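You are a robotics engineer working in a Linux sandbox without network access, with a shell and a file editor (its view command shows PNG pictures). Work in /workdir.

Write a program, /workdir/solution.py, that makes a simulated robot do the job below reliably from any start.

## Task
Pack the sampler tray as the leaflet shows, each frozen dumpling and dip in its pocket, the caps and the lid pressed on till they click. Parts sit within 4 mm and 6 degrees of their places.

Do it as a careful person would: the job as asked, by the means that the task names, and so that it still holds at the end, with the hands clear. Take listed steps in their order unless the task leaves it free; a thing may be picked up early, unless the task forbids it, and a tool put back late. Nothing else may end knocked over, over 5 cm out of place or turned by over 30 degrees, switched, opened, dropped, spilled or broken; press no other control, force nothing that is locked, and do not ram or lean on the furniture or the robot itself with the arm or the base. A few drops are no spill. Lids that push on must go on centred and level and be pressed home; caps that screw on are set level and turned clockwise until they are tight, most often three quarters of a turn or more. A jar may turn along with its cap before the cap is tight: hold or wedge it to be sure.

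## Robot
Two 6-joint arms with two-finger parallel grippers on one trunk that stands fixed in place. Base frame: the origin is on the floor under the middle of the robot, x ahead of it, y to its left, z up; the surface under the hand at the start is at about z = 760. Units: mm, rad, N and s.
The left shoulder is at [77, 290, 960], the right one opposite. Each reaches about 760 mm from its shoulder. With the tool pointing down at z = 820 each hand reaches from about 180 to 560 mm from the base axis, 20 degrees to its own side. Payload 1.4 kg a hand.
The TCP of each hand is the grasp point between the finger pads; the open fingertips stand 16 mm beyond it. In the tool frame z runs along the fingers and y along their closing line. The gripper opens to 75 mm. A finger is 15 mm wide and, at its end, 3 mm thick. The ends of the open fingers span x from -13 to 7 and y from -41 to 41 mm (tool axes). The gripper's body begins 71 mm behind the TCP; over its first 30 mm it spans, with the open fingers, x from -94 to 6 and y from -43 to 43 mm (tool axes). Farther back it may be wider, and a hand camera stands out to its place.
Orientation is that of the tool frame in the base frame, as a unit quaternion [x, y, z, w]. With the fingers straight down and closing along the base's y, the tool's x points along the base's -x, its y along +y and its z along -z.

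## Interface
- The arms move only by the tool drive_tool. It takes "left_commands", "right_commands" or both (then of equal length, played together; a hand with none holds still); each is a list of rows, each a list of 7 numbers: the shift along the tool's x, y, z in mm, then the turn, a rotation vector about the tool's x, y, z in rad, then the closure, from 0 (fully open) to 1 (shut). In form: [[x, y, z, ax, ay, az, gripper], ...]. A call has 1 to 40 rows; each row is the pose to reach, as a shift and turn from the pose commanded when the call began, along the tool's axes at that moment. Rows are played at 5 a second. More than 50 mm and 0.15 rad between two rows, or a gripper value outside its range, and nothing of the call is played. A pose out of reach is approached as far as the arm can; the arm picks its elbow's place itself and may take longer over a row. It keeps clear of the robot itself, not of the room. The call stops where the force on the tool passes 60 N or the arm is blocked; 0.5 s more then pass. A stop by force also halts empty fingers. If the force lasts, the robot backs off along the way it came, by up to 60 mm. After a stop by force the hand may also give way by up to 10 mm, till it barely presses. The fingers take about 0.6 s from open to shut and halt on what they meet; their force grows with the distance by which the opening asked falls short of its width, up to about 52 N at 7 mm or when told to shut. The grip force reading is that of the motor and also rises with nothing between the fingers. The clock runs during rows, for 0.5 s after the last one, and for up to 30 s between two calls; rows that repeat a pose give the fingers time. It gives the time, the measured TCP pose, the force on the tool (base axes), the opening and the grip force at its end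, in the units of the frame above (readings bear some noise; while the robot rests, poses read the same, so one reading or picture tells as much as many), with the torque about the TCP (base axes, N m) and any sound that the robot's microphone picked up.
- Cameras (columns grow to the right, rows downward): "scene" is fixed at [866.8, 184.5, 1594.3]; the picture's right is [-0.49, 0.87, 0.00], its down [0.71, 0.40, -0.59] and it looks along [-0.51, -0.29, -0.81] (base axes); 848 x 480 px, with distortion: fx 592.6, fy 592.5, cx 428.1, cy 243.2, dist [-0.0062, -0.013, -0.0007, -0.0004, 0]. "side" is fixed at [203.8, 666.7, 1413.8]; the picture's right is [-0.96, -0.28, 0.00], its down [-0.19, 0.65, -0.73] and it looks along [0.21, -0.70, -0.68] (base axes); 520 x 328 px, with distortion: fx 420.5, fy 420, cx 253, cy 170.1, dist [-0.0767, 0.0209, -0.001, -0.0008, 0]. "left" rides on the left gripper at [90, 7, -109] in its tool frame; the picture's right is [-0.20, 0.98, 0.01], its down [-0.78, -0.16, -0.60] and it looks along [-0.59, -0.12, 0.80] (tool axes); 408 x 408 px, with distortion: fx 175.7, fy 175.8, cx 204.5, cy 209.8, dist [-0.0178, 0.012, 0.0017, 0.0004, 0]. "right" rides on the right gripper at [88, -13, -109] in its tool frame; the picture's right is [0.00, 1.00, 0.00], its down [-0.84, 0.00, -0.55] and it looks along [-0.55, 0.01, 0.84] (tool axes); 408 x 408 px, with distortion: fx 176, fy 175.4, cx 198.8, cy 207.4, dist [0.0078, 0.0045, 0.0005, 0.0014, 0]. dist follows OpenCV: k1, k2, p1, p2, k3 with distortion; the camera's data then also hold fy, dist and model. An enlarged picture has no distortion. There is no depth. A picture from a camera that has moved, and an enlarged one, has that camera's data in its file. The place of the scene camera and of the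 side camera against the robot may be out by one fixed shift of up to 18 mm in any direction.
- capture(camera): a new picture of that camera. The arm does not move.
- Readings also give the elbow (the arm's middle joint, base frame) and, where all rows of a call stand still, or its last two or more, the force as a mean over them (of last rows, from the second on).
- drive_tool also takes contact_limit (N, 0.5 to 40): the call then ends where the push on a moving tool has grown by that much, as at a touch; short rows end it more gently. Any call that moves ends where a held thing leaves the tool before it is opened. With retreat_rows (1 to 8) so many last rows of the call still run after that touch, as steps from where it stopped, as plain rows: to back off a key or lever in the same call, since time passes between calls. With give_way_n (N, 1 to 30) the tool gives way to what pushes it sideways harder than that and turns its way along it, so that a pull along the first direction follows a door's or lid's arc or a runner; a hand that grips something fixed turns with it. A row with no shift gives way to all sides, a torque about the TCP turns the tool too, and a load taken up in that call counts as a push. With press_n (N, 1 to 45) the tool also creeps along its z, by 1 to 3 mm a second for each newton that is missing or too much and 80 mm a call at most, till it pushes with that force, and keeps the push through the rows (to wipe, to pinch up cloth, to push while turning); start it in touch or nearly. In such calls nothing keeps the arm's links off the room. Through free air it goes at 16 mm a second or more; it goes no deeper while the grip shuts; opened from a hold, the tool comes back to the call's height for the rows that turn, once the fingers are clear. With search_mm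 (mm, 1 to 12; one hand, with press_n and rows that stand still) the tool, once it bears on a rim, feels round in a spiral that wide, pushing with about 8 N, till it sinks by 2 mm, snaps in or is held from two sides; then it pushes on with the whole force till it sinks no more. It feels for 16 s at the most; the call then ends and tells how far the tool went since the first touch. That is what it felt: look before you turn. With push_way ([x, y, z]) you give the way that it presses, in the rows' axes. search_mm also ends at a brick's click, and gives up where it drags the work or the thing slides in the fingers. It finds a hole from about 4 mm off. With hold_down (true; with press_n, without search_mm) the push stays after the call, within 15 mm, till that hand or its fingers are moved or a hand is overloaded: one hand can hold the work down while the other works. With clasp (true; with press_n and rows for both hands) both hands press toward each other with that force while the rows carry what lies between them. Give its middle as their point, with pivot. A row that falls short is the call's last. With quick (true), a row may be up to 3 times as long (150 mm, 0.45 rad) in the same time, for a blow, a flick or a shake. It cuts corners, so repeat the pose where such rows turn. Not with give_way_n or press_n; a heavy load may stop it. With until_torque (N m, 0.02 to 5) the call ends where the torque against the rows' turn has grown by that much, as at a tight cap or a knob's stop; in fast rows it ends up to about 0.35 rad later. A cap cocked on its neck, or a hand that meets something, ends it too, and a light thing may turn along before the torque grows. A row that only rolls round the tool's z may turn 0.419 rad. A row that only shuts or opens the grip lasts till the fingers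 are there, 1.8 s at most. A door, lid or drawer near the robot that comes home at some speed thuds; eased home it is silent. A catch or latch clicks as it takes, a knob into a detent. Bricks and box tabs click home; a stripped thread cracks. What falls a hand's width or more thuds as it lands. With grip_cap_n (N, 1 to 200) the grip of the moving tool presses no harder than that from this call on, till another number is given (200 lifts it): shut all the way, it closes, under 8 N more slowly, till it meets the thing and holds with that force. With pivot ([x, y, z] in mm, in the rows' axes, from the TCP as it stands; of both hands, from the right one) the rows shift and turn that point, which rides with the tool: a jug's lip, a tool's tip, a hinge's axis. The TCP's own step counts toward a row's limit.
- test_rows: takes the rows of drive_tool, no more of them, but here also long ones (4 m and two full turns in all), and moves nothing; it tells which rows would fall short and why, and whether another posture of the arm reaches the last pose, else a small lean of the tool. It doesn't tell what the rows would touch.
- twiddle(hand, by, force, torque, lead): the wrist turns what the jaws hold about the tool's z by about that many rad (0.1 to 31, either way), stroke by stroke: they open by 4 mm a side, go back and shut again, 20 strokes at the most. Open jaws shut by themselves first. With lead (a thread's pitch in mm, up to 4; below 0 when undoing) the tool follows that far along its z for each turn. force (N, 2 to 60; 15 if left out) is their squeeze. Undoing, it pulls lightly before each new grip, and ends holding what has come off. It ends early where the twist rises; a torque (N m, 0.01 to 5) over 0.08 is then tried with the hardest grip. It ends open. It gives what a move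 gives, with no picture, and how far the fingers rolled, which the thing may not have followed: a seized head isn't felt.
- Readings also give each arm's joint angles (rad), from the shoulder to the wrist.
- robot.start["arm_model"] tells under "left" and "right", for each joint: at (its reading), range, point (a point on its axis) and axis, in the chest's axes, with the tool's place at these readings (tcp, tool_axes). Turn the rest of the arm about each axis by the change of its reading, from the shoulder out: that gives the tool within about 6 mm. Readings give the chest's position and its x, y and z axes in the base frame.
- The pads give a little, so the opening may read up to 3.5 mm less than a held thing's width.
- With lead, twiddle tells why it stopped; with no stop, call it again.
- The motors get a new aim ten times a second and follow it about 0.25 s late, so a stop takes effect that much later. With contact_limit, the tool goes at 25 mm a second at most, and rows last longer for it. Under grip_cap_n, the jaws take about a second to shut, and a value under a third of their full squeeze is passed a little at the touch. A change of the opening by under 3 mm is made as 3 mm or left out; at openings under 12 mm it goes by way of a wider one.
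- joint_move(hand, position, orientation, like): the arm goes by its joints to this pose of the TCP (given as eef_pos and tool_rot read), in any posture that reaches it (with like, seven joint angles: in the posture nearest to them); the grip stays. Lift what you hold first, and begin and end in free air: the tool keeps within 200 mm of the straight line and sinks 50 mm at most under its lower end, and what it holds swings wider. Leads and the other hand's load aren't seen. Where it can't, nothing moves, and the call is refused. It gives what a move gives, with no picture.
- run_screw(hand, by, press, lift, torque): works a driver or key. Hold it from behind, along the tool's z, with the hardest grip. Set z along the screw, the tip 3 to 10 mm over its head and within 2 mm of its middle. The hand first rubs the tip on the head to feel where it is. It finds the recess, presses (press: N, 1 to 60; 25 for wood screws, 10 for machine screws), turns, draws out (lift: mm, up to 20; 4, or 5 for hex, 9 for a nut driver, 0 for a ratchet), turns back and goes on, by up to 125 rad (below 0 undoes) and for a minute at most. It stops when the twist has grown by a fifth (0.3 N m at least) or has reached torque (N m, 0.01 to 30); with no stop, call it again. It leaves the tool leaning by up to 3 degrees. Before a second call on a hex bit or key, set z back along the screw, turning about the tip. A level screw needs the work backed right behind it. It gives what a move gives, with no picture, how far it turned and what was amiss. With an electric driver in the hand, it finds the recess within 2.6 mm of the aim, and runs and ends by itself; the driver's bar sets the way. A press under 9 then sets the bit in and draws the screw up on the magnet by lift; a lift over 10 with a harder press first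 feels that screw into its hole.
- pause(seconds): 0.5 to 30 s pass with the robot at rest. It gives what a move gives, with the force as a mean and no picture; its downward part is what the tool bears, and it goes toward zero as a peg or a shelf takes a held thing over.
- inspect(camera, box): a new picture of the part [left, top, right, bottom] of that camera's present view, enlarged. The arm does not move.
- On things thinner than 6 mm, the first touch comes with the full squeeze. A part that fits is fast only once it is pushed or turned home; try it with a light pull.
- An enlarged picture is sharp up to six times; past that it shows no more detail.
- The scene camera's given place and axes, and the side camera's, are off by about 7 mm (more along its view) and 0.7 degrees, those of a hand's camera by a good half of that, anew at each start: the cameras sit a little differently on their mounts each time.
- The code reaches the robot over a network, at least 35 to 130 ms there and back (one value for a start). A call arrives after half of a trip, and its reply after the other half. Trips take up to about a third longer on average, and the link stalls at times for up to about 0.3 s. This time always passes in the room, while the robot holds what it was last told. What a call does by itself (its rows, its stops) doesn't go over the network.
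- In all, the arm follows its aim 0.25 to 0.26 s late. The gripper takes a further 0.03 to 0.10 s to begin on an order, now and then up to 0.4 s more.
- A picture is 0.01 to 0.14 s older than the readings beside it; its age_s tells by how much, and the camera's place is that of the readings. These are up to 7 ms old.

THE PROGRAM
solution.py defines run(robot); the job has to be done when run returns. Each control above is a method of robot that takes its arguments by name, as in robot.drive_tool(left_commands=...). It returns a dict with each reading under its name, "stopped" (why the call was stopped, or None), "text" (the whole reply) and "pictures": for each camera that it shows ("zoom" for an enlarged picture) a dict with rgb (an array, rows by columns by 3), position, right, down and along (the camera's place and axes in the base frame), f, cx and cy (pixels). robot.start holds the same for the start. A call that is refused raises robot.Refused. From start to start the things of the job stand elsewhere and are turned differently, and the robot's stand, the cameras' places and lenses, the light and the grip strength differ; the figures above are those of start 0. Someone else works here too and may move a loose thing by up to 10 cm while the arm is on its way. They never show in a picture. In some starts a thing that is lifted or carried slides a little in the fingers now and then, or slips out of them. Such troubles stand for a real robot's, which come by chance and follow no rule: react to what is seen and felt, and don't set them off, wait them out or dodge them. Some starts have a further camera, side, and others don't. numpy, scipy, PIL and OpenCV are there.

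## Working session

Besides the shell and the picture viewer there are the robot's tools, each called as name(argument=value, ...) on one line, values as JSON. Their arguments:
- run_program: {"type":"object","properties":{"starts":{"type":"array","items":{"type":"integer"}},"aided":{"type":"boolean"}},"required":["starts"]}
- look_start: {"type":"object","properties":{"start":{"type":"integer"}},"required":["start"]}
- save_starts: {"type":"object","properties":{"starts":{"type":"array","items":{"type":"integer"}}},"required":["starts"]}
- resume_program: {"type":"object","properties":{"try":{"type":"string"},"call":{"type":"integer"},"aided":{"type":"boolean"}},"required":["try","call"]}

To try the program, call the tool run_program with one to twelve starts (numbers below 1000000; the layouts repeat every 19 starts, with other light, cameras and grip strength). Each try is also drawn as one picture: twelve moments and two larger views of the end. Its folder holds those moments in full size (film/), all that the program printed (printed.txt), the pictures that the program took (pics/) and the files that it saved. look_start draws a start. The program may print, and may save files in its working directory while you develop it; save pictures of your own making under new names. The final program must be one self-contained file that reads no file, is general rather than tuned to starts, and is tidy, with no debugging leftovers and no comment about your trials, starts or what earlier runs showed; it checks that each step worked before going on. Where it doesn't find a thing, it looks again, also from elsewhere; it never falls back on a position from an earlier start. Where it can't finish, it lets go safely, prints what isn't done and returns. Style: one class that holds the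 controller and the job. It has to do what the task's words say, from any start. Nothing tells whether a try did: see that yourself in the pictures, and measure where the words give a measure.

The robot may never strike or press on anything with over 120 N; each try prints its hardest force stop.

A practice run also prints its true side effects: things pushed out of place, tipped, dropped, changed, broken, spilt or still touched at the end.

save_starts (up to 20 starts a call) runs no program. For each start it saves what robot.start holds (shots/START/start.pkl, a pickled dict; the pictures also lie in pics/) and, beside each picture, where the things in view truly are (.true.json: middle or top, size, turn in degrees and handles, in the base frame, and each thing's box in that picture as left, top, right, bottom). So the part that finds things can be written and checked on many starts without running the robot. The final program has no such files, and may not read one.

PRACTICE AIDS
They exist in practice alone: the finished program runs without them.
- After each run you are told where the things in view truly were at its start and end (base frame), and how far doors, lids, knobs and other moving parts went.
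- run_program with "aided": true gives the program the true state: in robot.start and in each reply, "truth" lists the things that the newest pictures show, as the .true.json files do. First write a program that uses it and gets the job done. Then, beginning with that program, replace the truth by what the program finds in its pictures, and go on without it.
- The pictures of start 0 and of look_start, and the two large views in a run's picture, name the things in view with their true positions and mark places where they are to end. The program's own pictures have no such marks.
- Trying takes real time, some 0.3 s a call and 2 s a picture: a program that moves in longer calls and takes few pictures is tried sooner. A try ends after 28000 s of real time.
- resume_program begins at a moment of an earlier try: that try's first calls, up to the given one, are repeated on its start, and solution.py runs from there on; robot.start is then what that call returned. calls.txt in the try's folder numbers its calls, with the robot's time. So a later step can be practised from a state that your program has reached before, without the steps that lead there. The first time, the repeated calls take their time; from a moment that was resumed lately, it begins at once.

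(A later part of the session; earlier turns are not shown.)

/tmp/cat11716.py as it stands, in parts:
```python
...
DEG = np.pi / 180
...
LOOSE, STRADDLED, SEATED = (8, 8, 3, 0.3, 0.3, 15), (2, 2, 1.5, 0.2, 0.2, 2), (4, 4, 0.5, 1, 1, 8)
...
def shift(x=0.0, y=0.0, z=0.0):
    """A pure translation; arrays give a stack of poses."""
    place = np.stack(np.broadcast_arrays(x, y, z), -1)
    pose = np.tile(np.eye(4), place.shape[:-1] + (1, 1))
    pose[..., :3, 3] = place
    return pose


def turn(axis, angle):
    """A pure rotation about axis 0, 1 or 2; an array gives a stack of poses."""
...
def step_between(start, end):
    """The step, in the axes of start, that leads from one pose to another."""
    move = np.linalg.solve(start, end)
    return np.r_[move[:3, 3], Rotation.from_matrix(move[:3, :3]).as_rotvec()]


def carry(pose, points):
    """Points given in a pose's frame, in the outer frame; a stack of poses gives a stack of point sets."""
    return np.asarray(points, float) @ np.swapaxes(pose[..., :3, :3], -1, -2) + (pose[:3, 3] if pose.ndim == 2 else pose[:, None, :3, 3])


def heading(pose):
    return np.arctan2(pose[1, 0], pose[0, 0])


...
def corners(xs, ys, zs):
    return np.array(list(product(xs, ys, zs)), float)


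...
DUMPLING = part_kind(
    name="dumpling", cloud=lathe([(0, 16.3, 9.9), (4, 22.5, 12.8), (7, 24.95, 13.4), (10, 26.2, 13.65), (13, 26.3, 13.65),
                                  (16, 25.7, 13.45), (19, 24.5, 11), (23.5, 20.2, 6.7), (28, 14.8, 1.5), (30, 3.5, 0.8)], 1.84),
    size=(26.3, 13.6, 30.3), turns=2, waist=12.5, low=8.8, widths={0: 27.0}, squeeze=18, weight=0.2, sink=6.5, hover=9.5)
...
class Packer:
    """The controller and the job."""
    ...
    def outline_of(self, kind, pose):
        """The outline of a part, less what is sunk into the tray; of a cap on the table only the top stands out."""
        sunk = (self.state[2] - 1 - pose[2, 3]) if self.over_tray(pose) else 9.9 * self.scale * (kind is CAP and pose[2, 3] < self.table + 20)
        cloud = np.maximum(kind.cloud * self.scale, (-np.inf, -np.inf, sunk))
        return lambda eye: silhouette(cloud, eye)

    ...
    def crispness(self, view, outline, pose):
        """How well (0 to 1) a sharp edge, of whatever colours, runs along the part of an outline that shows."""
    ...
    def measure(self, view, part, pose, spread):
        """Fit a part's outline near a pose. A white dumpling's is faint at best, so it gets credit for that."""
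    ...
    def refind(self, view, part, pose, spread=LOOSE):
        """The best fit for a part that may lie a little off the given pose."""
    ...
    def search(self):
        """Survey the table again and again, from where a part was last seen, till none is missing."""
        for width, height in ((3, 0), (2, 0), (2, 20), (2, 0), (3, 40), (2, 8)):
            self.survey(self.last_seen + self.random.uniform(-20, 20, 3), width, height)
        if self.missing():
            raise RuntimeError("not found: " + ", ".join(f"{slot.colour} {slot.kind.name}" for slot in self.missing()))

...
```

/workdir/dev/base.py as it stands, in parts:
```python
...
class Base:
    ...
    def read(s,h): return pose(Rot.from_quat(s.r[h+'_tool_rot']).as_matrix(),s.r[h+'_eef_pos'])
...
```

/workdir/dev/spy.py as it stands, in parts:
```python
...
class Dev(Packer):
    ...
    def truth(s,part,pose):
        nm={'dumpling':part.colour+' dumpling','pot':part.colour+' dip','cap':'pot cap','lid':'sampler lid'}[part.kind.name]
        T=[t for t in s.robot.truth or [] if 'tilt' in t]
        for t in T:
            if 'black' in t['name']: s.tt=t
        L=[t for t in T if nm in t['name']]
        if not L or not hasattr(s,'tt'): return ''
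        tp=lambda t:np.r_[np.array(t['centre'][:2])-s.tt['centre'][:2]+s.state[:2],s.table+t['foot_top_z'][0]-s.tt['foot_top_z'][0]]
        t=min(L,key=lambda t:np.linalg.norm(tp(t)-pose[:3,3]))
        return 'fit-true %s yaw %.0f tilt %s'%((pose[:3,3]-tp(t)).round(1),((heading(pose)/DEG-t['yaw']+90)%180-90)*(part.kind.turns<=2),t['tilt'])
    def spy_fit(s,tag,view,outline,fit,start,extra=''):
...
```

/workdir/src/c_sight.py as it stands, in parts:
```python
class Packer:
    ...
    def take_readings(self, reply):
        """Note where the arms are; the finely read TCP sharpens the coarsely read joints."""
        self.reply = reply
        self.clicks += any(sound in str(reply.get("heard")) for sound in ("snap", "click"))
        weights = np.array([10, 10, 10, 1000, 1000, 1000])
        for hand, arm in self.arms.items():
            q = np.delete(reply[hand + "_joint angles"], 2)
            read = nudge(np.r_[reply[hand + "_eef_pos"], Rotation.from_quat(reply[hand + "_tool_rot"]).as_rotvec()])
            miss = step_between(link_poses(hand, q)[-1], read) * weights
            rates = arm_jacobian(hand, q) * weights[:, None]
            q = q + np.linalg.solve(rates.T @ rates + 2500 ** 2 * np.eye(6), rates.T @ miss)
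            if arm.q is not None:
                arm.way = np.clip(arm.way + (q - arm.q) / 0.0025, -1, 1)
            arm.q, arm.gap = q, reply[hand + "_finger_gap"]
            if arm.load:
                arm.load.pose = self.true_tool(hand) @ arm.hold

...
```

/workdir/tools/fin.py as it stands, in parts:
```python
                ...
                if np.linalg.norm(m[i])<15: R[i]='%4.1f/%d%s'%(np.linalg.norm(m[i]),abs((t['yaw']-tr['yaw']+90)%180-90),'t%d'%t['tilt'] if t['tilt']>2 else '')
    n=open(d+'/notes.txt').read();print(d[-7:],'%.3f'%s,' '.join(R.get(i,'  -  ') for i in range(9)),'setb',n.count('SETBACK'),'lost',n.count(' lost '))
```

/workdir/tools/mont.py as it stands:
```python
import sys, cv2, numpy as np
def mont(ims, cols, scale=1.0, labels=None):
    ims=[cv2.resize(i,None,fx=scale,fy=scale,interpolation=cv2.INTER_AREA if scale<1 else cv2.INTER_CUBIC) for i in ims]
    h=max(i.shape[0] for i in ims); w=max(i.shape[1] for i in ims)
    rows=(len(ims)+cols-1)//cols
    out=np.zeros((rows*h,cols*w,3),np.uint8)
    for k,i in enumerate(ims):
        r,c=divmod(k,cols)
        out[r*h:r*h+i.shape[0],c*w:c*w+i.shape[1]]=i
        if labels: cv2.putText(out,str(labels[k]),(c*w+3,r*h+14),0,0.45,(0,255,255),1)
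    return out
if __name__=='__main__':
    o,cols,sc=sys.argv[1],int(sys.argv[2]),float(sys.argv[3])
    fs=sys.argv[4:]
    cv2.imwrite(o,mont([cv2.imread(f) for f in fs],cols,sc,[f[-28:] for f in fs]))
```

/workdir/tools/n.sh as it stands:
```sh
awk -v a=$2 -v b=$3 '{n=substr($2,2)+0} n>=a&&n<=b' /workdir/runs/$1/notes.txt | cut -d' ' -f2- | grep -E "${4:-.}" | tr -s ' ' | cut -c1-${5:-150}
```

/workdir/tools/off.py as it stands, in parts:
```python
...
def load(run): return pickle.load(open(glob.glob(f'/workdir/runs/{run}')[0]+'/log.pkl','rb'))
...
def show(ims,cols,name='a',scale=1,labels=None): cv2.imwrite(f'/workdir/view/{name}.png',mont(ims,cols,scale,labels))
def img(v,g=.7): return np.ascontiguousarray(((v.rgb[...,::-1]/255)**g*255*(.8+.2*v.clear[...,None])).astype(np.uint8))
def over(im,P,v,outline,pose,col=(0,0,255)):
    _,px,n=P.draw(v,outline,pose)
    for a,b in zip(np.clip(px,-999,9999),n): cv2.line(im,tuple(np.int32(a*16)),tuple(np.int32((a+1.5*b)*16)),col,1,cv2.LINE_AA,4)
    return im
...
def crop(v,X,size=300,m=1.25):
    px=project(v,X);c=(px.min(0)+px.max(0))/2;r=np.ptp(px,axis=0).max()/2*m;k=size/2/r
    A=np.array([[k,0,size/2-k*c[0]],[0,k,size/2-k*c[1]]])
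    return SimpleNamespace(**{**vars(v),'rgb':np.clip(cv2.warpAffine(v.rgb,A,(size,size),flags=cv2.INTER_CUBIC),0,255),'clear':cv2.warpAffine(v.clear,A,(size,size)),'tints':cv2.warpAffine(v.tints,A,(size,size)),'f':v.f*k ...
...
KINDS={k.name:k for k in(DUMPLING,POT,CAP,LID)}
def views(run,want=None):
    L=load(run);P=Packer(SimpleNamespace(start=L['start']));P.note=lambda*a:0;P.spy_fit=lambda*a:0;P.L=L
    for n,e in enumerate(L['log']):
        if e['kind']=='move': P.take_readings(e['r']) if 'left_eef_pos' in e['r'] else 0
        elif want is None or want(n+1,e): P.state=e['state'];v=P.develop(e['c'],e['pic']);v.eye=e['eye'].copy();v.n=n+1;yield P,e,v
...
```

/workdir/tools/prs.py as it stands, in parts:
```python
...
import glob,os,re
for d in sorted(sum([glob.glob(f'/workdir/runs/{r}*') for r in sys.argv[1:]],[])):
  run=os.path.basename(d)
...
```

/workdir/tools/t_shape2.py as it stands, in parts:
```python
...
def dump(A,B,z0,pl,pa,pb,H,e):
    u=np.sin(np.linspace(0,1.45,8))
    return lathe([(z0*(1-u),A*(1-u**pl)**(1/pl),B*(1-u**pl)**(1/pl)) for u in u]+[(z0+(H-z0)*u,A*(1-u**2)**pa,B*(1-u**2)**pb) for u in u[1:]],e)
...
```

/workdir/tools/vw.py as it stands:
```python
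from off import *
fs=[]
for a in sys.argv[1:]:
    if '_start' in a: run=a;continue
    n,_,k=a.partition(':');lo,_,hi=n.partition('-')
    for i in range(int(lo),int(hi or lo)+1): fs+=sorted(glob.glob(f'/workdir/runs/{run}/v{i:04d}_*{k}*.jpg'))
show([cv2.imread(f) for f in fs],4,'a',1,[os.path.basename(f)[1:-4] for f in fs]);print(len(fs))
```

```bash
cd /workdir/tools && cat fin.py; cat > offs.py <<'E'
from off import *
import re
A=[]
for d in sorted(sum([glob.glob(f'/workdir/runs/{r}*') for r in sys.argv[1:]],[])):
  run=os.path.basename(d);N=open(d+'/notes.txt').read().split('\n');L=load(run);fin=pickle.loads(L['snaps'][max(L['snaps'])]);sc=fin['state'][4]
  num=lambda s:np.array(s.split('[')[1].split(']')[0].replace(',',' ').split(),float)
  def off(n,k):
    T=L['log'][n-1].get('truth') or [];tr=[t for t in T if 'black' in t['name']]
    D=[t for t in T if 'frozen' in t['name'] and 'tray' not in t['name']]
    if not tr or not D: return
    tp=shift(*tr[0]['centre'])@turn(2,tr[0]['yaw']*DEG)
    if np.cos(heading(tp)-fin['state'][3])<0: tp=tp@turn(2,np.pi)
    o=min((np.r_[carry(np.linalg.inv(tp),t['centre'])[:2]-fin['slots'][k].place[:2]*sc,(t['yaw']-tr[0]['yaw']+90)%180-90] for t in D),key=lambda o:np.hypot(*o[:2]))
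    return o if np.hypot(*o[:2])<8 else None
  R={};k=None;op=None
  for l in N:
    if 'STEP' in l: k=int(l.split()[3]);op=None
    elif 'MOVE' in l: hand=l.split()[3];pitch=float(re.search(r'pitch (\S+)',l)[1])
    elif ' lower ' in l: lo=num(l)
    elif 'held_' in l and 'fit-true' in l: held=num(l.split('fit-true')[1])
    elif ' opened ' in l: op=num(l);nop=int(l.split()[1][1:])
    elif ' check ' in l and op is not None and k<9:
      n=int(l.split()[1][1:]);r=L['log'][nop-1]['r'];tx=Rotation.from_quat(r[hand+'_tool_rot']).as_matrix()[:,0];ax=np.array([np.cos(fin['state'][3]),np.sin(fin['state'][3])]);s=np.sign(tx[:2]@ax)
      o=off(n,k);last=[x for x in(off(m+1,k) for m in range(n,len(L['log'])) if L['log'][m]['kind']=='pic') if x is not None]
      if o is not None and last: R[k]=(run,k,s,pitch,lo,op,num(l),o,last[-1],held[:2]@ax)
      op=None
  A+=R.values()
pickle.dump(A,open('/tmp/offs.pkl','wb'))
E
python offs.py 026 030; python - <<'E'
import pickle,numpy as np
np.set_printoptions(precision=1,suppress=True,linewidth=170)
A=pickle.load(open('/tmp/offs.pkl','rb'));s=np.array([a[2] for a in A]);p=np.array([a[3] for a in A]);lo,op,ck,o,la=(np.array([a[i] for a in A]) for i in range(4,9));h=np.array([a[9] for a in A])
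f=lambda n,x:print(n,'%.2f +- %.2f'%(x.mean(),x.std()))
print(len(A));f('true x*s',o[:,0]*s);f('true x',o[:,0]);f('true y',o[:,1]);f('yaw',o[:,2]);f('check-true x*s',(ck[:,0]-o[:,0])*s);f('check-true y',ck[:,1]-o[:,1]);f('check-true yaw',ck[:,5]-o[:,2]);f('later',la[:,0]-o[:,0]);f('lower x',lo[:,0]);f('opened x',op[:,0]);f('held err',h*s)
for a,b in((-30,5),(5,20),(20,60)): m=(p>a)&(p<=b);f('pitch %d n=%d'%(b,m.sum()),(o[:,0]*s)[m])
for a in A:
  if np.hypot(*a[8][:2])>2.7 or abs(a[8][2])>3.5: print(a[0][-2:],a[1],a[2],a[3],'lo',a[4][:3],'op',a[5][:3],'ck',a[6][[0,1,5]],'true',a[7],'end',a[8],'held %.1f'%a[9])
E
```

```text
from off import *
for d in sorted(glob.glob('/workdir/runs/%03d_*'%int(sys.argv[1]))):
    L=pickle.load(open(d+'/log.pkl','rb'));R={}
    for e in L['log']:
        if e['kind']!='pic' or not e['truth']: continue
        T=[t for t in e['truth'] if 'tilt' in t];tr=[t for t in T if 'black' in t['name']]
        if not tr: continue
        tr=tr[0];s=e['state'][4];F=shift(*tr['centre'][:2])@turn(2,e['state'][3])
        for t in T:
            p=np.linalg.solve(F,shift(*t['centre'][:2]))[:2,3]
            if t['name'].endswith('dumpling'):
                m=p-np.array(LONG_POCKETS)*s;i=np.linalg.norm(m,axis=1).argmin()
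                if np.linalg.norm(m[i])<15: R[i]='%4.1f/%d%s'%(np.linalg.norm(m[i]),abs((t['yaw']-tr['yaw']+90)%180-90),'t%d'%t['tilt'] if t['tilt']>2 else '')
    n=open(d+'/notes.txt').read();print(d[-7:],'%.3f'%s,' '.join(R.get(i,'  -  ') for i in range(9)),'setb',n.count('SETBACK'),'lost',n.count(' lost '))
216
true x*s -0.08 +- 1.19
true x 0.15 +- 1.19
true y -0.00 +- 1.07
yaw 0.26 +- 1.13
check-true x*s 0.53 +- 0.57
check-true y 0.03 +- 0.48
check-true yaw -0.21 +- 0.59
later -0.04 +- 0.60
lower x -0.01 +- 0.81
opened x 0.16 +- 0.55
held err 0.02 +- 0.90
pitch 5 n=66 0.06 +- 1.05
pitch 20 n=81 -0.28 +- 1.23
pitch 60 n=69 0.04 +- 1.25
60 4 -1.0 30.0 lo [-1.1  0.2  0.2] op [-0.3 -2.7 -2.1] ck [-1.5 -1.   5. ] true [-1.3 -2.   5. ] end [-1.3 -2.   5. ] held -0.1
62 0 -1.0 30.0 lo [0.6 0.  1.4] op [ 2.4  0.9 -0.1] ck [-0.1 -1.1 -0.3] true [ 0.7 -0.5  0. ] end [ -2.2  -0.6 -20. ] held -0.9
71 2 1.0 18.0 lo [1.2 0.7 1.6] op [ 0.  -0.1 -0.4] ck [-2.2 -0.6 -0. ] true [-2.9 -0.3  0. ] end [-3.1 -0.7  0. ] held 0.5
71 8 1.0 42.0 lo [-0.5 -1.3 -0. ] op [ 0.3 -1.8  0.4] ck [ 1.   1.7 -3.1] true [ 1.7  2.3 -2. ] end [ 1.7  2.3 -2. ] held -2.1
72 4 1.0 36.0 lo [0.3 1.3 1.9] op [ 0.3 -3.1  1.5] ck [ 1.4 -1.2 -3.6] true [ 0.4 -0.1 -5. ] end [ 0.9 -2.2 -4. ] held -2.7
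74 0 -1.0 24.0 lo [ 1.9 -0.5  1.4] op [-0.6 -0.2 -0.9] ck [ 1.7 -1.4  1.3] true [ 2.7 -1.1  2. ] end [ 2.7 -1.1  2. ] held -0.1
75 5 -1.0 30.0 lo [-0.3  0.3  1.5] op [-0.7 -0.4 -1.9] ck [ 1.9 -0.1 -0.1] true [ 2.  -0.1  0. ] end [ 3.  -0.2  0. ] held 0.6
76 0 -1.0 30.0 lo [ 1.8  0.7 -1.4] op [1.7 4.6 1. ] ck [ 1.2  1.5 -0.4] true [1.4 1.8 0. ] end [2.4 1.9 0. ] held 0.8
78 2 -1.0 24.0 lo [-1.3 -0.8  0.2] op [0.3 0.  0.4] ck [-2.  -1.4 -1.2] true [-2.1 -1.  -1. ] end [-1.3 -2.5 -1. ] held 0.2
81 5 -1.0 24.0 lo [ 2.  -0.4  0.2] op [-0.2  0.1 -0.1] ck [ 1.8 -0.2 -1.3] true [ 1.9 -0.4 -1. ] end [ 3.3 -0.5 -1. ] held -0.6
84 1 1.0 30.0 lo [0.3 0.9 1.4] op [ 1.1 -0.4  0.2] ck [-0.5 -1.1  0.6] true [-1.4 -1.3  1. ] end [-2.7 -0.2  0. ] held 0.6
84 3 -1.0 -0.0 lo [-0.9  0.6  0.4] op [0.3 2.3 0. ] ck [-0.5  1.2 -0.4] true [-0.2  1.7  0. ] end [-2.7  1.6 -1. ] held -0.1
84 4 1.0 -0.0 lo [1.2 1.1 0.2] op [-0.3  0.7 -1. ] ck [-1.1 -0.9  0.4] true [-1.6 -0.9  0. ] end [-0.5  0.8  4. ] held 1.1
```

```bash
cd /workdir/tools && cat > sb.sh <<'E'
for d in ../runs/$1*; do grep -v " tray sup" $d/notes.txt | grep -B${2:-5} SETBACK | cut -d' ' -f2- | tr -s ' ' | cut -c1-140 | sed "s/^/${d#*start} /"; done
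E
sh sb.sh 030 5 | grep -v "^.. --"
```

```text
74 #439 check_slot_yellowpot sup 0.88 shown 1.00 sur 0.4 [ 0.2 -0.6 0. 0.3 -0.1 -0. ] sc 0.86 fit-true [-0.7 0.3 0.2] yaw -0 tilt 0
74 #439 check yellow pot 0.88 [ 0.2 -0.63 0.01 0.34 -0.13 -0. ]
74 #439 STEP 10 red pot
74 #439 MOVE right [ 277. -146. 764.] yaw -0 lean 0 pitch 12 cost 0.1 to slot
74 #441 confirm_redpot sup 0.00 shown 1.00 sur 0.1 [ 0.7 -0.6 0.1 0. 0. 0. ] sc 0.00 fit-true [ 11.1 -74.2 1. ] yaw -0 tilt 0
74 #441 SETBACK
75 #390 STEP 6 purple dumpling
75 #390 MOVE right [367. 31. 766.] yaw -0 lean 3 pitch -0 cost 2.0 to slot
75 #393 confirm_purpledumpling sup 0.89 shown 1.00 sur 0.5 [-0.1 -0.3 1.3 -0. 0. 0. ] sc 0.87 fit-true [-1.8 -0.3 0.1] yaw 0 tilt 0
75 #394 settle 0 [-0. 0.6 -0.7 0. -0.1 -0.1] 
75 #395 confirm_purpledumpling sup 0.00 shown 1.00 sur 1.0 [-0.5 -0.5 2.9 -0. -0. -1.3] sc 0.00 fit-true [-64.7 -7.7 2.2] yaw -1 tilt 0
75 #395 SETBACK
78 #385 check_slot_greendumpling sup 0.92 shown 1.00 sur 0.6 [-0.9 1.2 0.2 0.1 0.2 0.2] sc 0.86 fit-true [ 0.5 -0.2 0.5] yaw -0 tilt 0
78 #385 check green dumpling 0.92 [-0.88 1.24 0.23 0.07 0.17 0.18]
78 #385 STEP 6 purple dumpling
78 #385 MOVE right [340. 69. 769.] yaw -0 lean -6 pitch -0 cost 2.4 to slot
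78 #387 confirm_purpledumpling sup 0.00 shown 1.00 sur 0.5 [ 0.1 0.1 0.4 -0. 0. -7.2] sc 0.00 fit-true [-69.7 -19.7 0.8] yaw -8 tilt 0
78 #387 SETBACK
80 #283 check_slot_whitedumpling sup 1.04 shown 1.00 sur 0.8 [-2.5 0.9 0.2 -0.1 -0.3 -0.7] sc 1.04 fit-true [-0.3 0.3 0.2] yaw -0 tilt 0
80 #283 check white dumpling 1.04 [-2.53 0.91 0.18 -0.11 -0.34 -0.65]
80 #283 STEP 3 green dumpling
80 #283 MOVE right [295. 103. 757.] yaw -0 lean 3 pitch -0 cost 1.8 to slot
80 #286 confirm_greendumpling sup 0.00 shown 1.00 sur 0.2 [ 1.5 -0.1 0.2 -0. 0. -1.7] sc 0.00 fit-true [-61.1 13.2 -0.6] yaw -73 tilt 0
80 #286 SETBACK
81 #265 locate_whitedumpling128a sup 0.90 shown 1.00 sur 5.1 [ -2.9 5.7 -15.1 2. 6.7 8.4] sc 0.86 fit-true [ 4.3 6. -14.1] yaw -0 tilt 0
81 #265 locate_whitedumpling128b sup 1.03 shown 1.00 sur 1.1 [ 2.7 -1.6 -2.9 -2.1 -10.3 4.7] sc 1.07 fit-true [-0.6 0.8 -3.2] yaw 3 tilt 0
81 #265 locate_whitedumpling35a sup 1.04 shown 1.00 sur 2.4 [ 3.6 -4.7 5.6 1.5 -10.8 -6.8] sc 1.08 fit-true [-1. -6.7 3.3] yaw -8 tilt 0
81 #265 locate_whitedumpling35b sup 1.06 shown 1.00 sur 4.1 [ 0.1 -4.7 -3.8 -14.9 -6.8 3. ] sc 0.96 fit-true [ 2.8 4.9 -4.4] yaw 2 tilt 0
81 #265 LOCATED white dumpling 0 [429.23 99.83 5.25] [1. 0.79 0.86 0.87 0.91 0.89 0.87]
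81 #265 SETBACK
81 #566 TEXT None ['heard: snap'] ['heard']
81 #566 press 42 [ -3.94 2.48 -10.24] [-5.4, 2.7, 23.8] True
81 #569 STEP 12 white cap
81 #569 MOVE right [ 416. -133. 758.] yaw -0 lean 0 pitch 36 cost 1.6 to slot
81 #572 confirm_whitecap sup 0.08 shown 1.00 sur 0.8 [ -0.5 -15.4 2. -0. -0.1 0. ] sc 0.07 fit-true [-19.9 -89.9 0.7] yaw 0 tilt 0
81 #572 SETBACK
83 #198 settle 3 [ 0.8 -0.5 -0.2 0.2 -0.4 0.1] 
83 #200 confirm_whitedumpling sup 0.56 shown 1.00 sur 1.1 [-0.8 0.4 -0.7 0. 0. 1.9] sc 0.60 fit-true [ 9.7 0.9 -1.1] yaw 12 tilt 0
83 #201 gripped 25.3 25.85790028796286 [ 1.13 0.79 -0.45 0. 0.01 0.02]
83 #202 TEXT stopped in row 6 (left hand): the held thing left the tool; the commanded pose is now the measured one ['stopped in row 6 (left ha
83 #202 lost 16.7
83 #202 SETBACK
83 #421 check_slot_greendumpling sup 0.87 shown 1.00 sur 0.9 [ 2.2 0.9 0.3 -0. -0.2 -0. ] sc 0.84 fit-true [0.4 0.8 0.3] yaw -0 tilt 0
83 #421 check green dumpling 0.87 [ 2.19 0.91 0.31 -0.04 -0.21 -0.01]
83 #421 STEP 5 green dumpling
83 #421 MOVE left [518. 198. 769.] yaw -0 lean -6 pitch 12 cost 3.7 RELAY [404. -87. 767.] roll 0 by 0
83 #424 confirm_greendumpling sup 0.00 shown 1.00 sur 0.3 [-1.3 -1. 0.7 -0. -0. 1.8] sc 0.01 fit-true [ 17.2 -53.9 -1.3] yaw 2 tilt 0
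83 #424 SETBACK
84 #262 locate_whitedumpling128a sup 0.93 shown 1.00 sur 4.3 [ -4.9 4.8 -11.4 6.4 10.2 1.9] sc 0.95 fit-true [ 4.7 7. -12.6] yaw 3 tilt 0
84 #262 locate_whitedumpling128b sup 1.06 shown 1.00 sur 2.4 [ 3.5 -2.2 -0.7 -4.7 -19.1 7.9] sc 1.09 fit-true [-0. 4. -2.8] yaw 7 tilt 0
84 #262 locate_whitedumpling35a sup 1.03 shown 1.00 sur 2.5 [ 4.3 -3.8 6.3 3.6 -6.9 -2.9] sc 1.09 fit-true [-1.7 -4.8 2.9] yaw -6 tilt 0
84 #262 locate_whitedumpling35b sup 1.04 shown 1.00 sur 1.7 [ 3.4 0.2 -2. -3.4 -12.9 2.4] sc 1.04 fit-true [ 3.5 5.2 -4.1] yaw 3 tilt 0
84 #262 LOCATED white dumpling 0 [ 544.05 -185.76 4.43] [1.01 0.77 0.79 0.88 0.92 0.94 0.89]
84 #262 SETBACK
84 #442 lower 0 [ 0.67 2.51 3.57 0.61 0.11 -0.12] [0.2, 0.5, 2.1] 12.2
84 #443 lower 2 [-0.43 2.77 2.64 0.7 -0.31 0.13] [0.4, 0.0, 4.6] 10.9
84 #444 lower 5 [-0.53 2.9 2.55 0.71 -0.3 0.23] [0.4, 1.1, 4.4] 10.9
84 #445 eased [-0.45 3.02 3.39 0.71 -0.4 0.26]
84 #446 lost 0.0
84 #446 SETBACK
84 #736 check purple dumpling 0.63 [ 0.31 -0.9 0.22 0.07 -0.54 0.32]
84 #737 check_slot_purpledumpling sup 0.66 shown 1.00 sur 1.0 [ 0.4 0.7 0.2 0.2 -0.8 1.2] sc 0.71 fit-true [-0.5 -0.3 0.2] yaw -0 tilt 0
84 #737 check purple dumpling 0.66 [ 0.38 0.73 0.25 0.16 -0.81 1.24]
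84 #738 check_slot_purpledumpling sup 0.74 shown 1.00 sur 1.2 [-0.4 0.4 0.5 0.1 -0.8 0.1] sc 0.74 fit-true [0.2 0.3 0.4] yaw -0 tilt 0
84 #738 check purple dumpling 0.74 [-0.39 0.44 0.47 0.12 -0.8 0.07]
84 #738 SETBACK
```

```bash
cd /workdir/tools && grep -E "LOCATED white dump" ../runs/030_start83/notes.txt | cut -c1-120; sh n.sh 030_start83 185 203 . 150; echo; sh n.sh 030_start84 420 446 "STEP|MOVE|confirm|held|gripped|settle" 150; sh n.sh 030_start84 446 830 "STEP|MOVE|LOCATED|SETB|lost" 130;  sh n.sh 030_start84 710 738 " check " 130; python vw.py 030_start83 188-200:confirm
```

```text
144 #87 LOCATED white dumpling 0 [441.26 158.3    4.11] [0.71]
149 #91 LOCATED white dumpling 0 [501.02 131.32   3.26] [0.82]
201 #123 LOCATED white dumpling 0 [473.45 297.84   3.16] [0.79]
348 #216 LOCATED white dumpling 0 [491.29 137.88   3.39] [0.71 0.57 0.59 0.57 0.61 0.61 0.58]
#185 settle 2 [-0.1 0.3 0. 0. 0.6 -0. ] 
#186 lower 0 [ 0.5 0.04 1. -0.14 0.24 -0.37] [-1.3, -1.2, 2.8] 25.5
#187 opened [-0.43 4.31 0.46 0.76 0.32 -0.08]
#189 tray sup 0.88 shown 0.51 sur 1.1 [ 0.9 0.6 0.3 0.1 -0. -0.1] 
#189 check_slot_whitedumpling sup 1.05 shown 0.90 sur 1.3 [-0.3 0.4 0.5 -0.2 -0.7 -0.3] sc 1.05 fit-true [-0.8 0.1 0.5] yaw -1 tilt 0
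#189 check white dumpling 1.05 [-0.3 0.36 0.5 -0.24 -0.71 -0.29]
#189 STEP 1 white dumpling
#189 MOVE left [501. 131. 768.] yaw -0 lean 3 pitch 42 cost 3.5 to slot
#192 confirm_whitedumpling sup 0.59 shown 1.00 sur 0.7 [10.9 3.6 0.4 0.1 0. 9.5] sc 0.61 fit-true [12.8 0.8 -1.7] yaw 10 tilt 0
#193 settle 0 [1.7 0.3 0. 0. 0.2 0. ] 
#194 confirm_whitedumpling sup 0.52 shown 1.00 sur 0.2 [-0.1 0.2 -0.2 0. 0. 2. ] sc 0.56 fit-true [10.1 0.7 -0.3] yaw 11 tilt 0
#198 settle 3 [ 0.8 -0.5 -0.2 0.2 -0.4 0.1] 
#200 confirm_whitedumpling sup 0.56 shown 1.00 sur 1.1 [-0.8 0.4 -0.7 0. 0. 1.9] sc 0.60 fit-true [ 9.7 0.9 -1.1] yaw 12 tilt 0
#201 gripped 25.3 25.85790028796286 [ 1.13 0.79 -0.45 0. 0.01 0.02]
#202 TEXT stopped in row 6 (left hand): the held thing left the tool; the commanded pose is now the measured one ['stopped in row 6 (left hand): the h
#202 lost 16.7
#202 SETBACK
#202 STEP 1 white dumpling

#420 confirm_greendumpling sup 0.84 shown 1.00 sur 0.8 [ 2.5 2.4 2. -0. -0. 0.2] sc 0.83 fit-true [-0.2 1.6 1.7] yaw -0 tilt 0
#421 settle 0 [ 0.8 -0.9 0.2 0.2 0.4 -0.3] 
#422 confirm_greendumpling sup 0.80 shown 1.00 sur 0.4 [ 0.1 -0.1 -1.3 -0. 0. 0.1] sc 0.81 fit-true [-0.1 1.5 0.4] yaw -0 tilt 0
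#430 settle 7 [ 0.2 -0.3 0.1 -0. -0.2 0. ] 
#432 confirm_greendumpling sup 0.79 shown 1.00 sur 0.4 [-0.2 -0. 0.1 -0. -0. 0.7] sc 0.79 fit-true [0.1 1.5 0.4] yaw 0 tilt 0
#433 gripped 24.5 25.605204039546763 [-0.36 -0.26 -0.8 -0. 0. 0. ]
#435 held_greendumpling sup 0.78 shown 0.67 sur 1.1 [ 1. 0.5 0.4 -0.1 -0.3 0.5] sc 0.00 fit-true [1.3 1.2 1. ] yaw 0 tilt 0
#437 held_greendumpling sup 0.74 shown 0.63 sur 1.2 [-0.3 0.1 -0.2 -0.3 0.9 0.7] sc 0.00 fit-true [ 0.3 -0.1 -0.5] yaw 1 tilt 0
#439 held_greendumpling sup 0.62 shown 0.63 sur 0.8 [-0. -0.2 -0.1 -0.3 0.6 -0.1] sc 0.00 fit-true [ 0.5 -1. -0.7] yaw 1 tilt 1
#441 settle 2 [-0.2 -0.1 -0.6 0.3 0.5 -0.2] 
#442 TEXT stopped in row 4 (right hand): the held thing left the tool; the commanded pose is now the measured one ['stopped in row 4 (right hand): the
#446 lost 0.0
#446 SETBACK
#447 STEP 5 green dumpling
#461 LOCATED green dumpling 0 [ 470.96 -227.97 5.05] [0.81 0.65 0.61 0.73 0.71 0.7 0.73]
#461 MOVE right [ 471. -228. 772.] yaw -0 lean 0 pitch 6 cost 0.4 to slot
#489 STEP 6 purple dumpling
#489 MOVE right [337. 65. 771.] yaw -0 lean -3 pitch -0 cost 2.3 to slot
#511 STEP 7 purple dumpling
#511 MOVE right [411. 69. 770.] yaw -0 lean 0 pitch 12 cost 3.8 to slot
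#532 STEP 8 purple dumpling
#532 MOVE left [371. 248. 772.] yaw -0 lean 0 pitch 12 cost 3.9 RELAY [326. -85. 767.] roll 0 by 0
#556 STEP 8 purple dumpling
#556 MOVE right [327. -87. 767.] yaw -0 lean 3 pitch -0 cost 1.6 to slot
#585 STEP 9 yellow pot
#585 MOVE right [ 349. -253. 767.] yaw -0 lean 0 pitch 12 cost 0.6 to slot
#605 STEP 10 red pot
#605 MOVE right [ 375. -171. 766.] yaw -0 lean 0 pitch 6 cost 0.2 to slot
#627 STEP 11 white cap
#627 MOVE right [352. -41. 766.] yaw -0 lean 0 pitch 18 cost 0.4 to slot
#654 STEP 11 white cap
#668 STEP 12 white cap
#668 MOVE right [ 464. -345. 767.] yaw -0 lean 0 pitch 18 cost 0.3 to slot
#695 STEP 12 white cap
#708 STEP 13 teal lid
#729 LOCATED white dumpling 0 [ 424.52 -119.36 5.25] [1.02 0.77 0.86 0.88 0.94 0.96 0.83]
#738 SETBACK
#738 STEP 2 white dumpling
#738 MOVE right [ 425. -119. 772.] yaw -0 lean -6 pitch -0 cost 2.1 to slot
#758 STEP 13 teal lid
#775 MOVE right [ 455. -477. 766.] yaw -0 lean 0 pitch 6 cost 0.4 to slot
#806 STEP 13 teal lid
#711 check white dumpling 0.79 [-2.91 -0.07 0.37 0.17 -0.55 -0.95]
#712 check white dumpling 0.93 [-2.49 -0.47 0.51 0.04 -0.08 1.31]
#713 check white dumpling 1.06 [ 3.44 -2.2 0.57 -0.46 0.61 4.04]
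#716 check white dumpling 1.04 [ 3.42 -1.98 0.72 -0.1 -0.79 3.61]
#719 check white dumpling 1.05 [ 3.54 -2.04 0.65 -0.28 0.45 3.9 ]
#730 check green dumpling 0.58 [-3.12 0.42 0.27 -0.44 0.03 -0.46]
#731 check green dumpling 0.72 [-0.54 0.16 0.24 0.28 0.11 5.03]
#734 check green dumpling 0.72 [-0.77 0.2 0.21 0.21 -0.69 4.5 ]
#735 check green dumpling 0.75 [ 1.65 -0.63 0.39 -0.04 -0.88 1.14]
#736 check purple dumpling 0.63 [ 0.31 -0.9 0.22 0.07 -0.54 0.32]
#737 check purple dumpling 0.66 [ 0.38 0.73 0.25 0.16 -0.81 1.24]
#738 check purple dumpling 0.74 [-0.39 0.44 0.47 0.12 -0.8 0.07]
3
```

View /workdir/view/a.png

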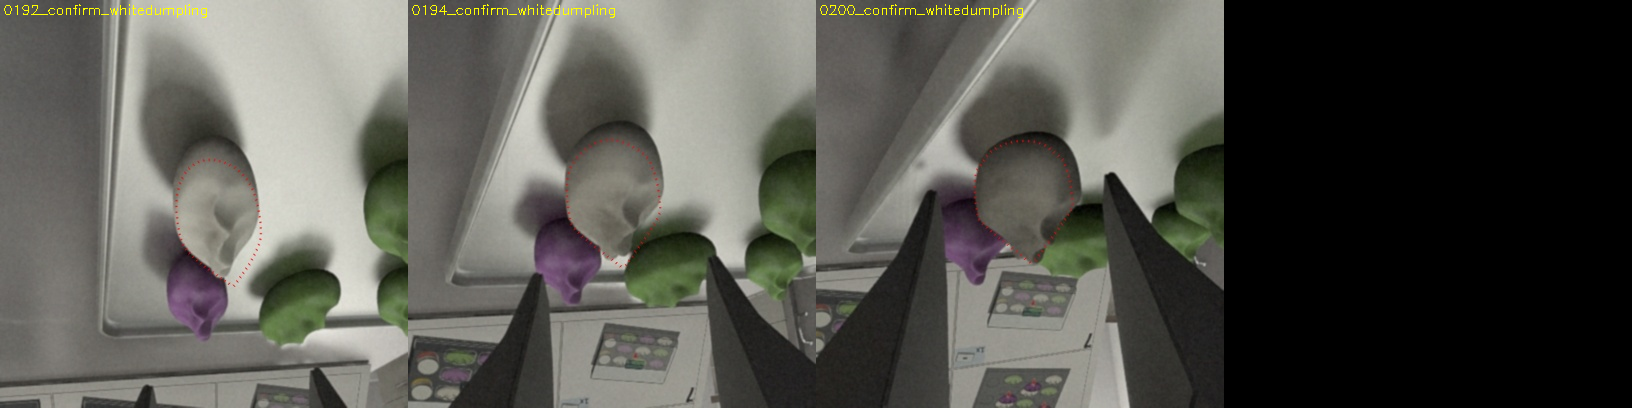

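```bash
cd /workdir/tools && python - <<'E'
from off import *
for run in('030_start84','030_start78'):
  L=load(run);last=None
  for n,e in enumerate(L['log']):
    if e['kind']=='pic' and e['truth']:
        t=[t for t in e['truth'] if 'black' in t['name']]
        if t:
            p=np.r_[t[0]['centre'][:2],t[0]['yaw']]
            if last is None or np.abs(p-last).max()>2.5: print(run,n+1,p);last=p
E
```

```text
030_start84 3 [ 492. -155.  -71.]
030_start84 451 [ 494. -171.  -68.]
030_start78 3 [ 454. -188.  -91.]
030_start78 260 [ 458. -187.  -91.]
030_start78 289 [ 462. -188.  -92.]
```

```bash
cd /workdir/tools && cat > t_w.py <<'E'
from off import *
run=sys.argv[1];ns=list(map(int,sys.argv[2:]));ims=[];lab=[]
for P,e,v in views(run,lambda n,e:n in ns):
    f=e['fits'][0];part=SimpleNamespace(kind=DUMPLING,colour='white');m=Packer.measure
    def spy(view,part,pose,spread):
        r=m(P,view,part,pose,spread);print(v.n,'start',(step_between(f['start'],pose)/[1,1,1,DEG,DEG,DEG]).round(1),'fit',(step_between(f['start'],r.pose)/[1,1,1,DEG,DEG,DEG]).round(1),'%.2f crisp %.2f'%(r.support,P.crispness(v,P.outline_of(DUMPLING,pose),r.pose)))
        c=crop(v,carry(f['start'],DUMPLING.cloud*P.scale),400,1.5);ims.append(over(over(img(c),P,c,P.outline_of(DUMPLING,pose),pose,(255,0,0)),P,c,P.outline_of(DUMPLING,pose),r.pose));lab.append('%d %.2f'%(v.n,r.support));return r
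    P.measure=spy;P.refind(v,part,f['start'])
show(ims,3,labels=lab)
E
python t_w.py 030_start83 192 194
```

```text
192 start [0. 0. 0. 0. 0. 0.] fit [0.3 0.7 0.  0.  0.  0.6] 0.40 crisp 0.30
192 start [ 9.   4.4  1.7 -0.  -0.  15. ] fit [10.9  3.6  0.4  0.1  0.   9.5] 0.59 crisp 0.49
192 start [-17.9  -8.8  -3.4  -0.   -0.   15. ] fit [-19.7  -9.   -1.4   0.    0.   12. ] 0.29 crisp 0.19
194 start [-0. -0.  0.  0.  0. -0.] fit [-0.1  0.2 -0.2  0.   0.   2. ] 0.52 crisp 0.42
194 start [0. 0. 0. 0. 0. 0.] fit [-0.1  0.2 -0.2  0.   0.   2. ] 0.52 crisp 0.42
194 start [ 19.4   8.    5.7  -0.    0.  -15. ] fit [ 10.3   7.3   9.   -0.1  -0.1 -13.7] 0.26 crisp 0.16
```

View /workdir/view/a.png

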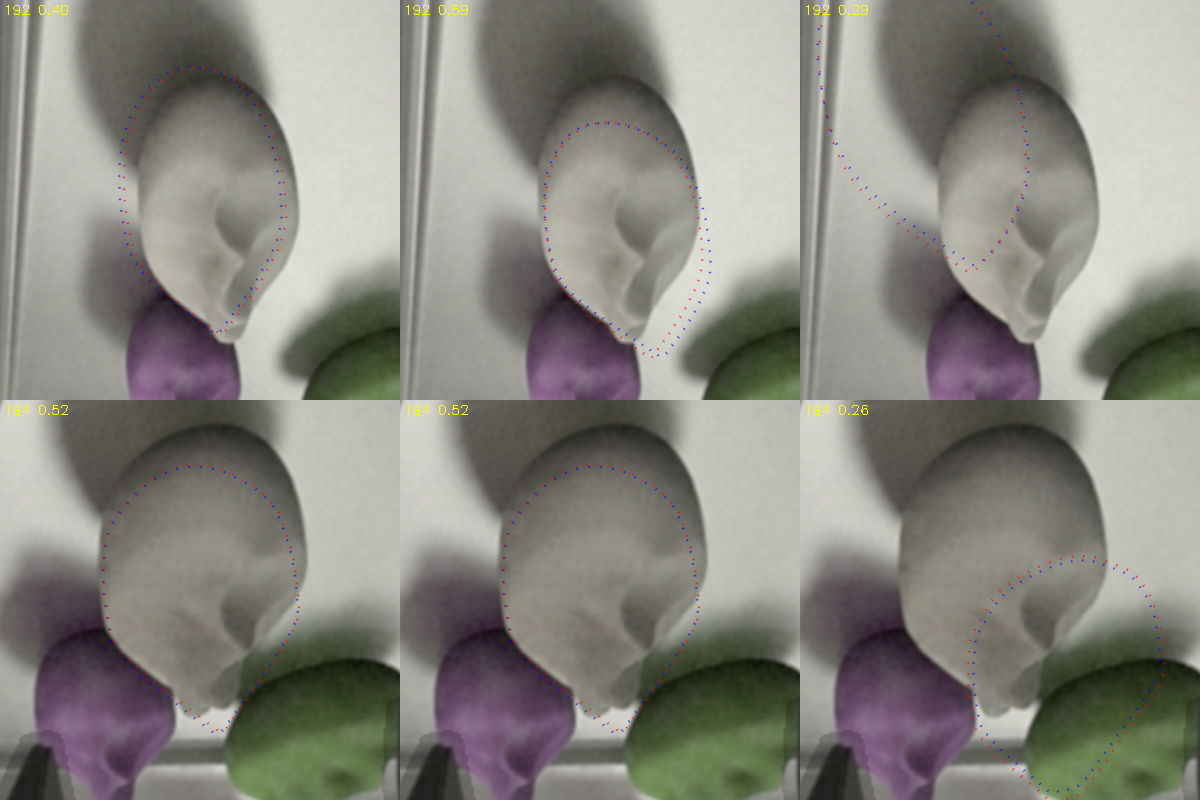

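```bash
cd /workdir/tools && cat > t_w2.py <<'E'
from off import *
R=[]
for d in sorted(glob.glob(f'/workdir/runs/{sys.argv[1]}*')):
  run=os.path.basename(d)
  for P,e,v in views(run,lambda n,e:any(f['who']=='confirm' and f['colour']=='white' for f in e.get('fits',[]))):
    f=e['fits'][0];part=SimpleNamespace(kind=KINDS[f['kind']],colour='white')
    if f['support']>.8: R.append((f['support'],f['support']));continue
    a=P.refind(v,part,f['start'])
    b=max((P.measure(v,part,shift(*v.eye[:3,:3]@s)@f['start'],LOOSE) for s in corners((-3.5,0,3.5),(-3.5,0,3.5),[0])),key=lambda f:f.support)
    R.append((a.support,max(a.support,b.support)))
    if b.support>a.support+.04: print(run,v.n,f['kind'],'%.2f %.2f -> %.2f'%(f['support'],a.support,b.support),(step_between(a.pose,b.pose)/[1,1,1,DEG,DEG,DEG]).round(1),flush=True)
R=np.array(R);print(len(R),np.percentile(R,(1,3,10,30,50),axis=0).T)
E
python t_w2.py 030 > /tmp/o1 & python t_w2.py 026 > /tmp/o2; wait; cat /tmp/o1 /tmp/o2
```

```text
030_start73 193 dumpling 0.64 0.64 -> 0.73 [ 1.1  0.6  0.1 -0.   0.1 -1.5]
030_start73 197 dumpling 0.66 0.65 -> 0.75 [-1.9  1.2  1.4 -0.1 -0.1 -3.3]
030_start74 227 dumpling 0.71 0.71 -> 0.80 [-3.5  0.5  2.   0.  -0.  -1.2]
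030_start74 247 dumpling 0.79 0.79 -> 0.88 [ 1.2  0.1  0.1  0.   0.1 -3.6]
030_start75 272 dumpling 0.70 0.67 -> 0.74 [-4.4  0.8  4.4  0.  -0.  -1.7]
030_start76 149 dumpling 0.66 0.66 -> 0.75 [-4.   0.1  2.6  0.1 -0.1 -0.1]
030_start77 133 dumpling 0.72 0.72 -> 0.82 [-5.   0.2  1.5  0.1 -0.2 -2.2]
030_start79 141 dumpling 0.71 0.70 -> 0.75 [-2.6  0.9  0.6 -0.   0.  -3.9]
030_start79 152 dumpling 0.71 0.72 -> 0.78 [-4.2 -0.   1.6 -0.  -0.1 -1.5]
030_start79 174 dumpling 0.64 0.64 -> 0.73 [ 0.4 -0.7 -0.8  0.  -0.1  2.5]
030_start79 211 dumpling 0.63 0.62 -> 0.70 [ 3.7  0.4 -0.3  0.   0.1  2.5]
030_start80 237 dumpling 0.76 0.76 -> 0.80 [-2.3  0.3  1.5  0.  -0.  -1.6]
030_start81 178 dumpling 0.79 0.79 -> 0.85 [-1.9 -0.2  3.   0.  -0.   1.9]
030_start81 202 dumpling 0.79 0.77 -> 0.83 [-1.3 -0.4  1.2  0.1  0.1  3.6]
030_start81 205 dumpling 0.79 0.78 -> 0.85 [-3.3 -0.1  1.9  0.   0.1  2.2]
030_start81 221 dumpling 0.79 0.79 -> 0.89 [-1.3 -0.7  1.3  0.   0.  -1.2]
030_start82 172 dumpling 0.57 0.57 -> 0.74 [-3.7  0.2  1.1 -0.  -0.1  1.7]
030_start83 157 dumpling 0.57 0.57 -> 0.66 [-5.  -0.   2.9  0.   0.  -0.3]
030_start83 192 dumpling 0.59 0.59 -> 0.86 [-10.8   0.8   1.4  -0.1  -0.  -11.5]
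030_start83 194 dumpling 0.52 0.52 -> 0.60 [-8.2  0.4  1.9 -0.  -0.1  0.4]
030_start84 222 dumpling 0.78 0.79 -> 0.83 [0.1 0.5 0.9 0.  0.1 0.6]
209 [[0.52 0.57 0.67 0.78 0.84]
 [0.55 0.6  0.71 0.79 0.85]]
026_start58 233 dumpling 0.65 0.65 -> 0.77 [-4.5  0.1  1.6  0.  -0.  -0.1]
026_start63 146 dumpling 0.78 0.77 -> 0.83 [-3.1  0.2  1.7 -0.   0.  -2.3]
026_start63 229 dumpling 0.77 0.78 -> 0.88 [ 1.2 -0.1 -0.1  0.   0.   1.5]
026_start64 250 dumpling 0.78 0.78 -> 0.83 [ 2.2  0.5 -0.9  0.   0.1 -5.1]
026_start66 198 dumpling 0.15 0.15 -> 0.28 [ 11.1  10.3  -6.4   0.    0.  -17.8]
026_start69 180 dumpling 0.66 0.66 -> 0.75 [ 2.5 -0.7 -1.5  0.1 -0.  -5.4]
026_start72 189 dumpling 0.73 0.73 -> 0.78 [-1.2 -0.2  0.4 -0.   0.2  1.9]
026_start72 585 cap 0.80 0.79 -> 0.90 [ 5.6  0.5 -1.9 -0.1  0.5  0. ]
224 [[0.43 0.64 0.71 0.8  0.88]
 [0.44 0.65 0.72 0.81 0.88]]
```

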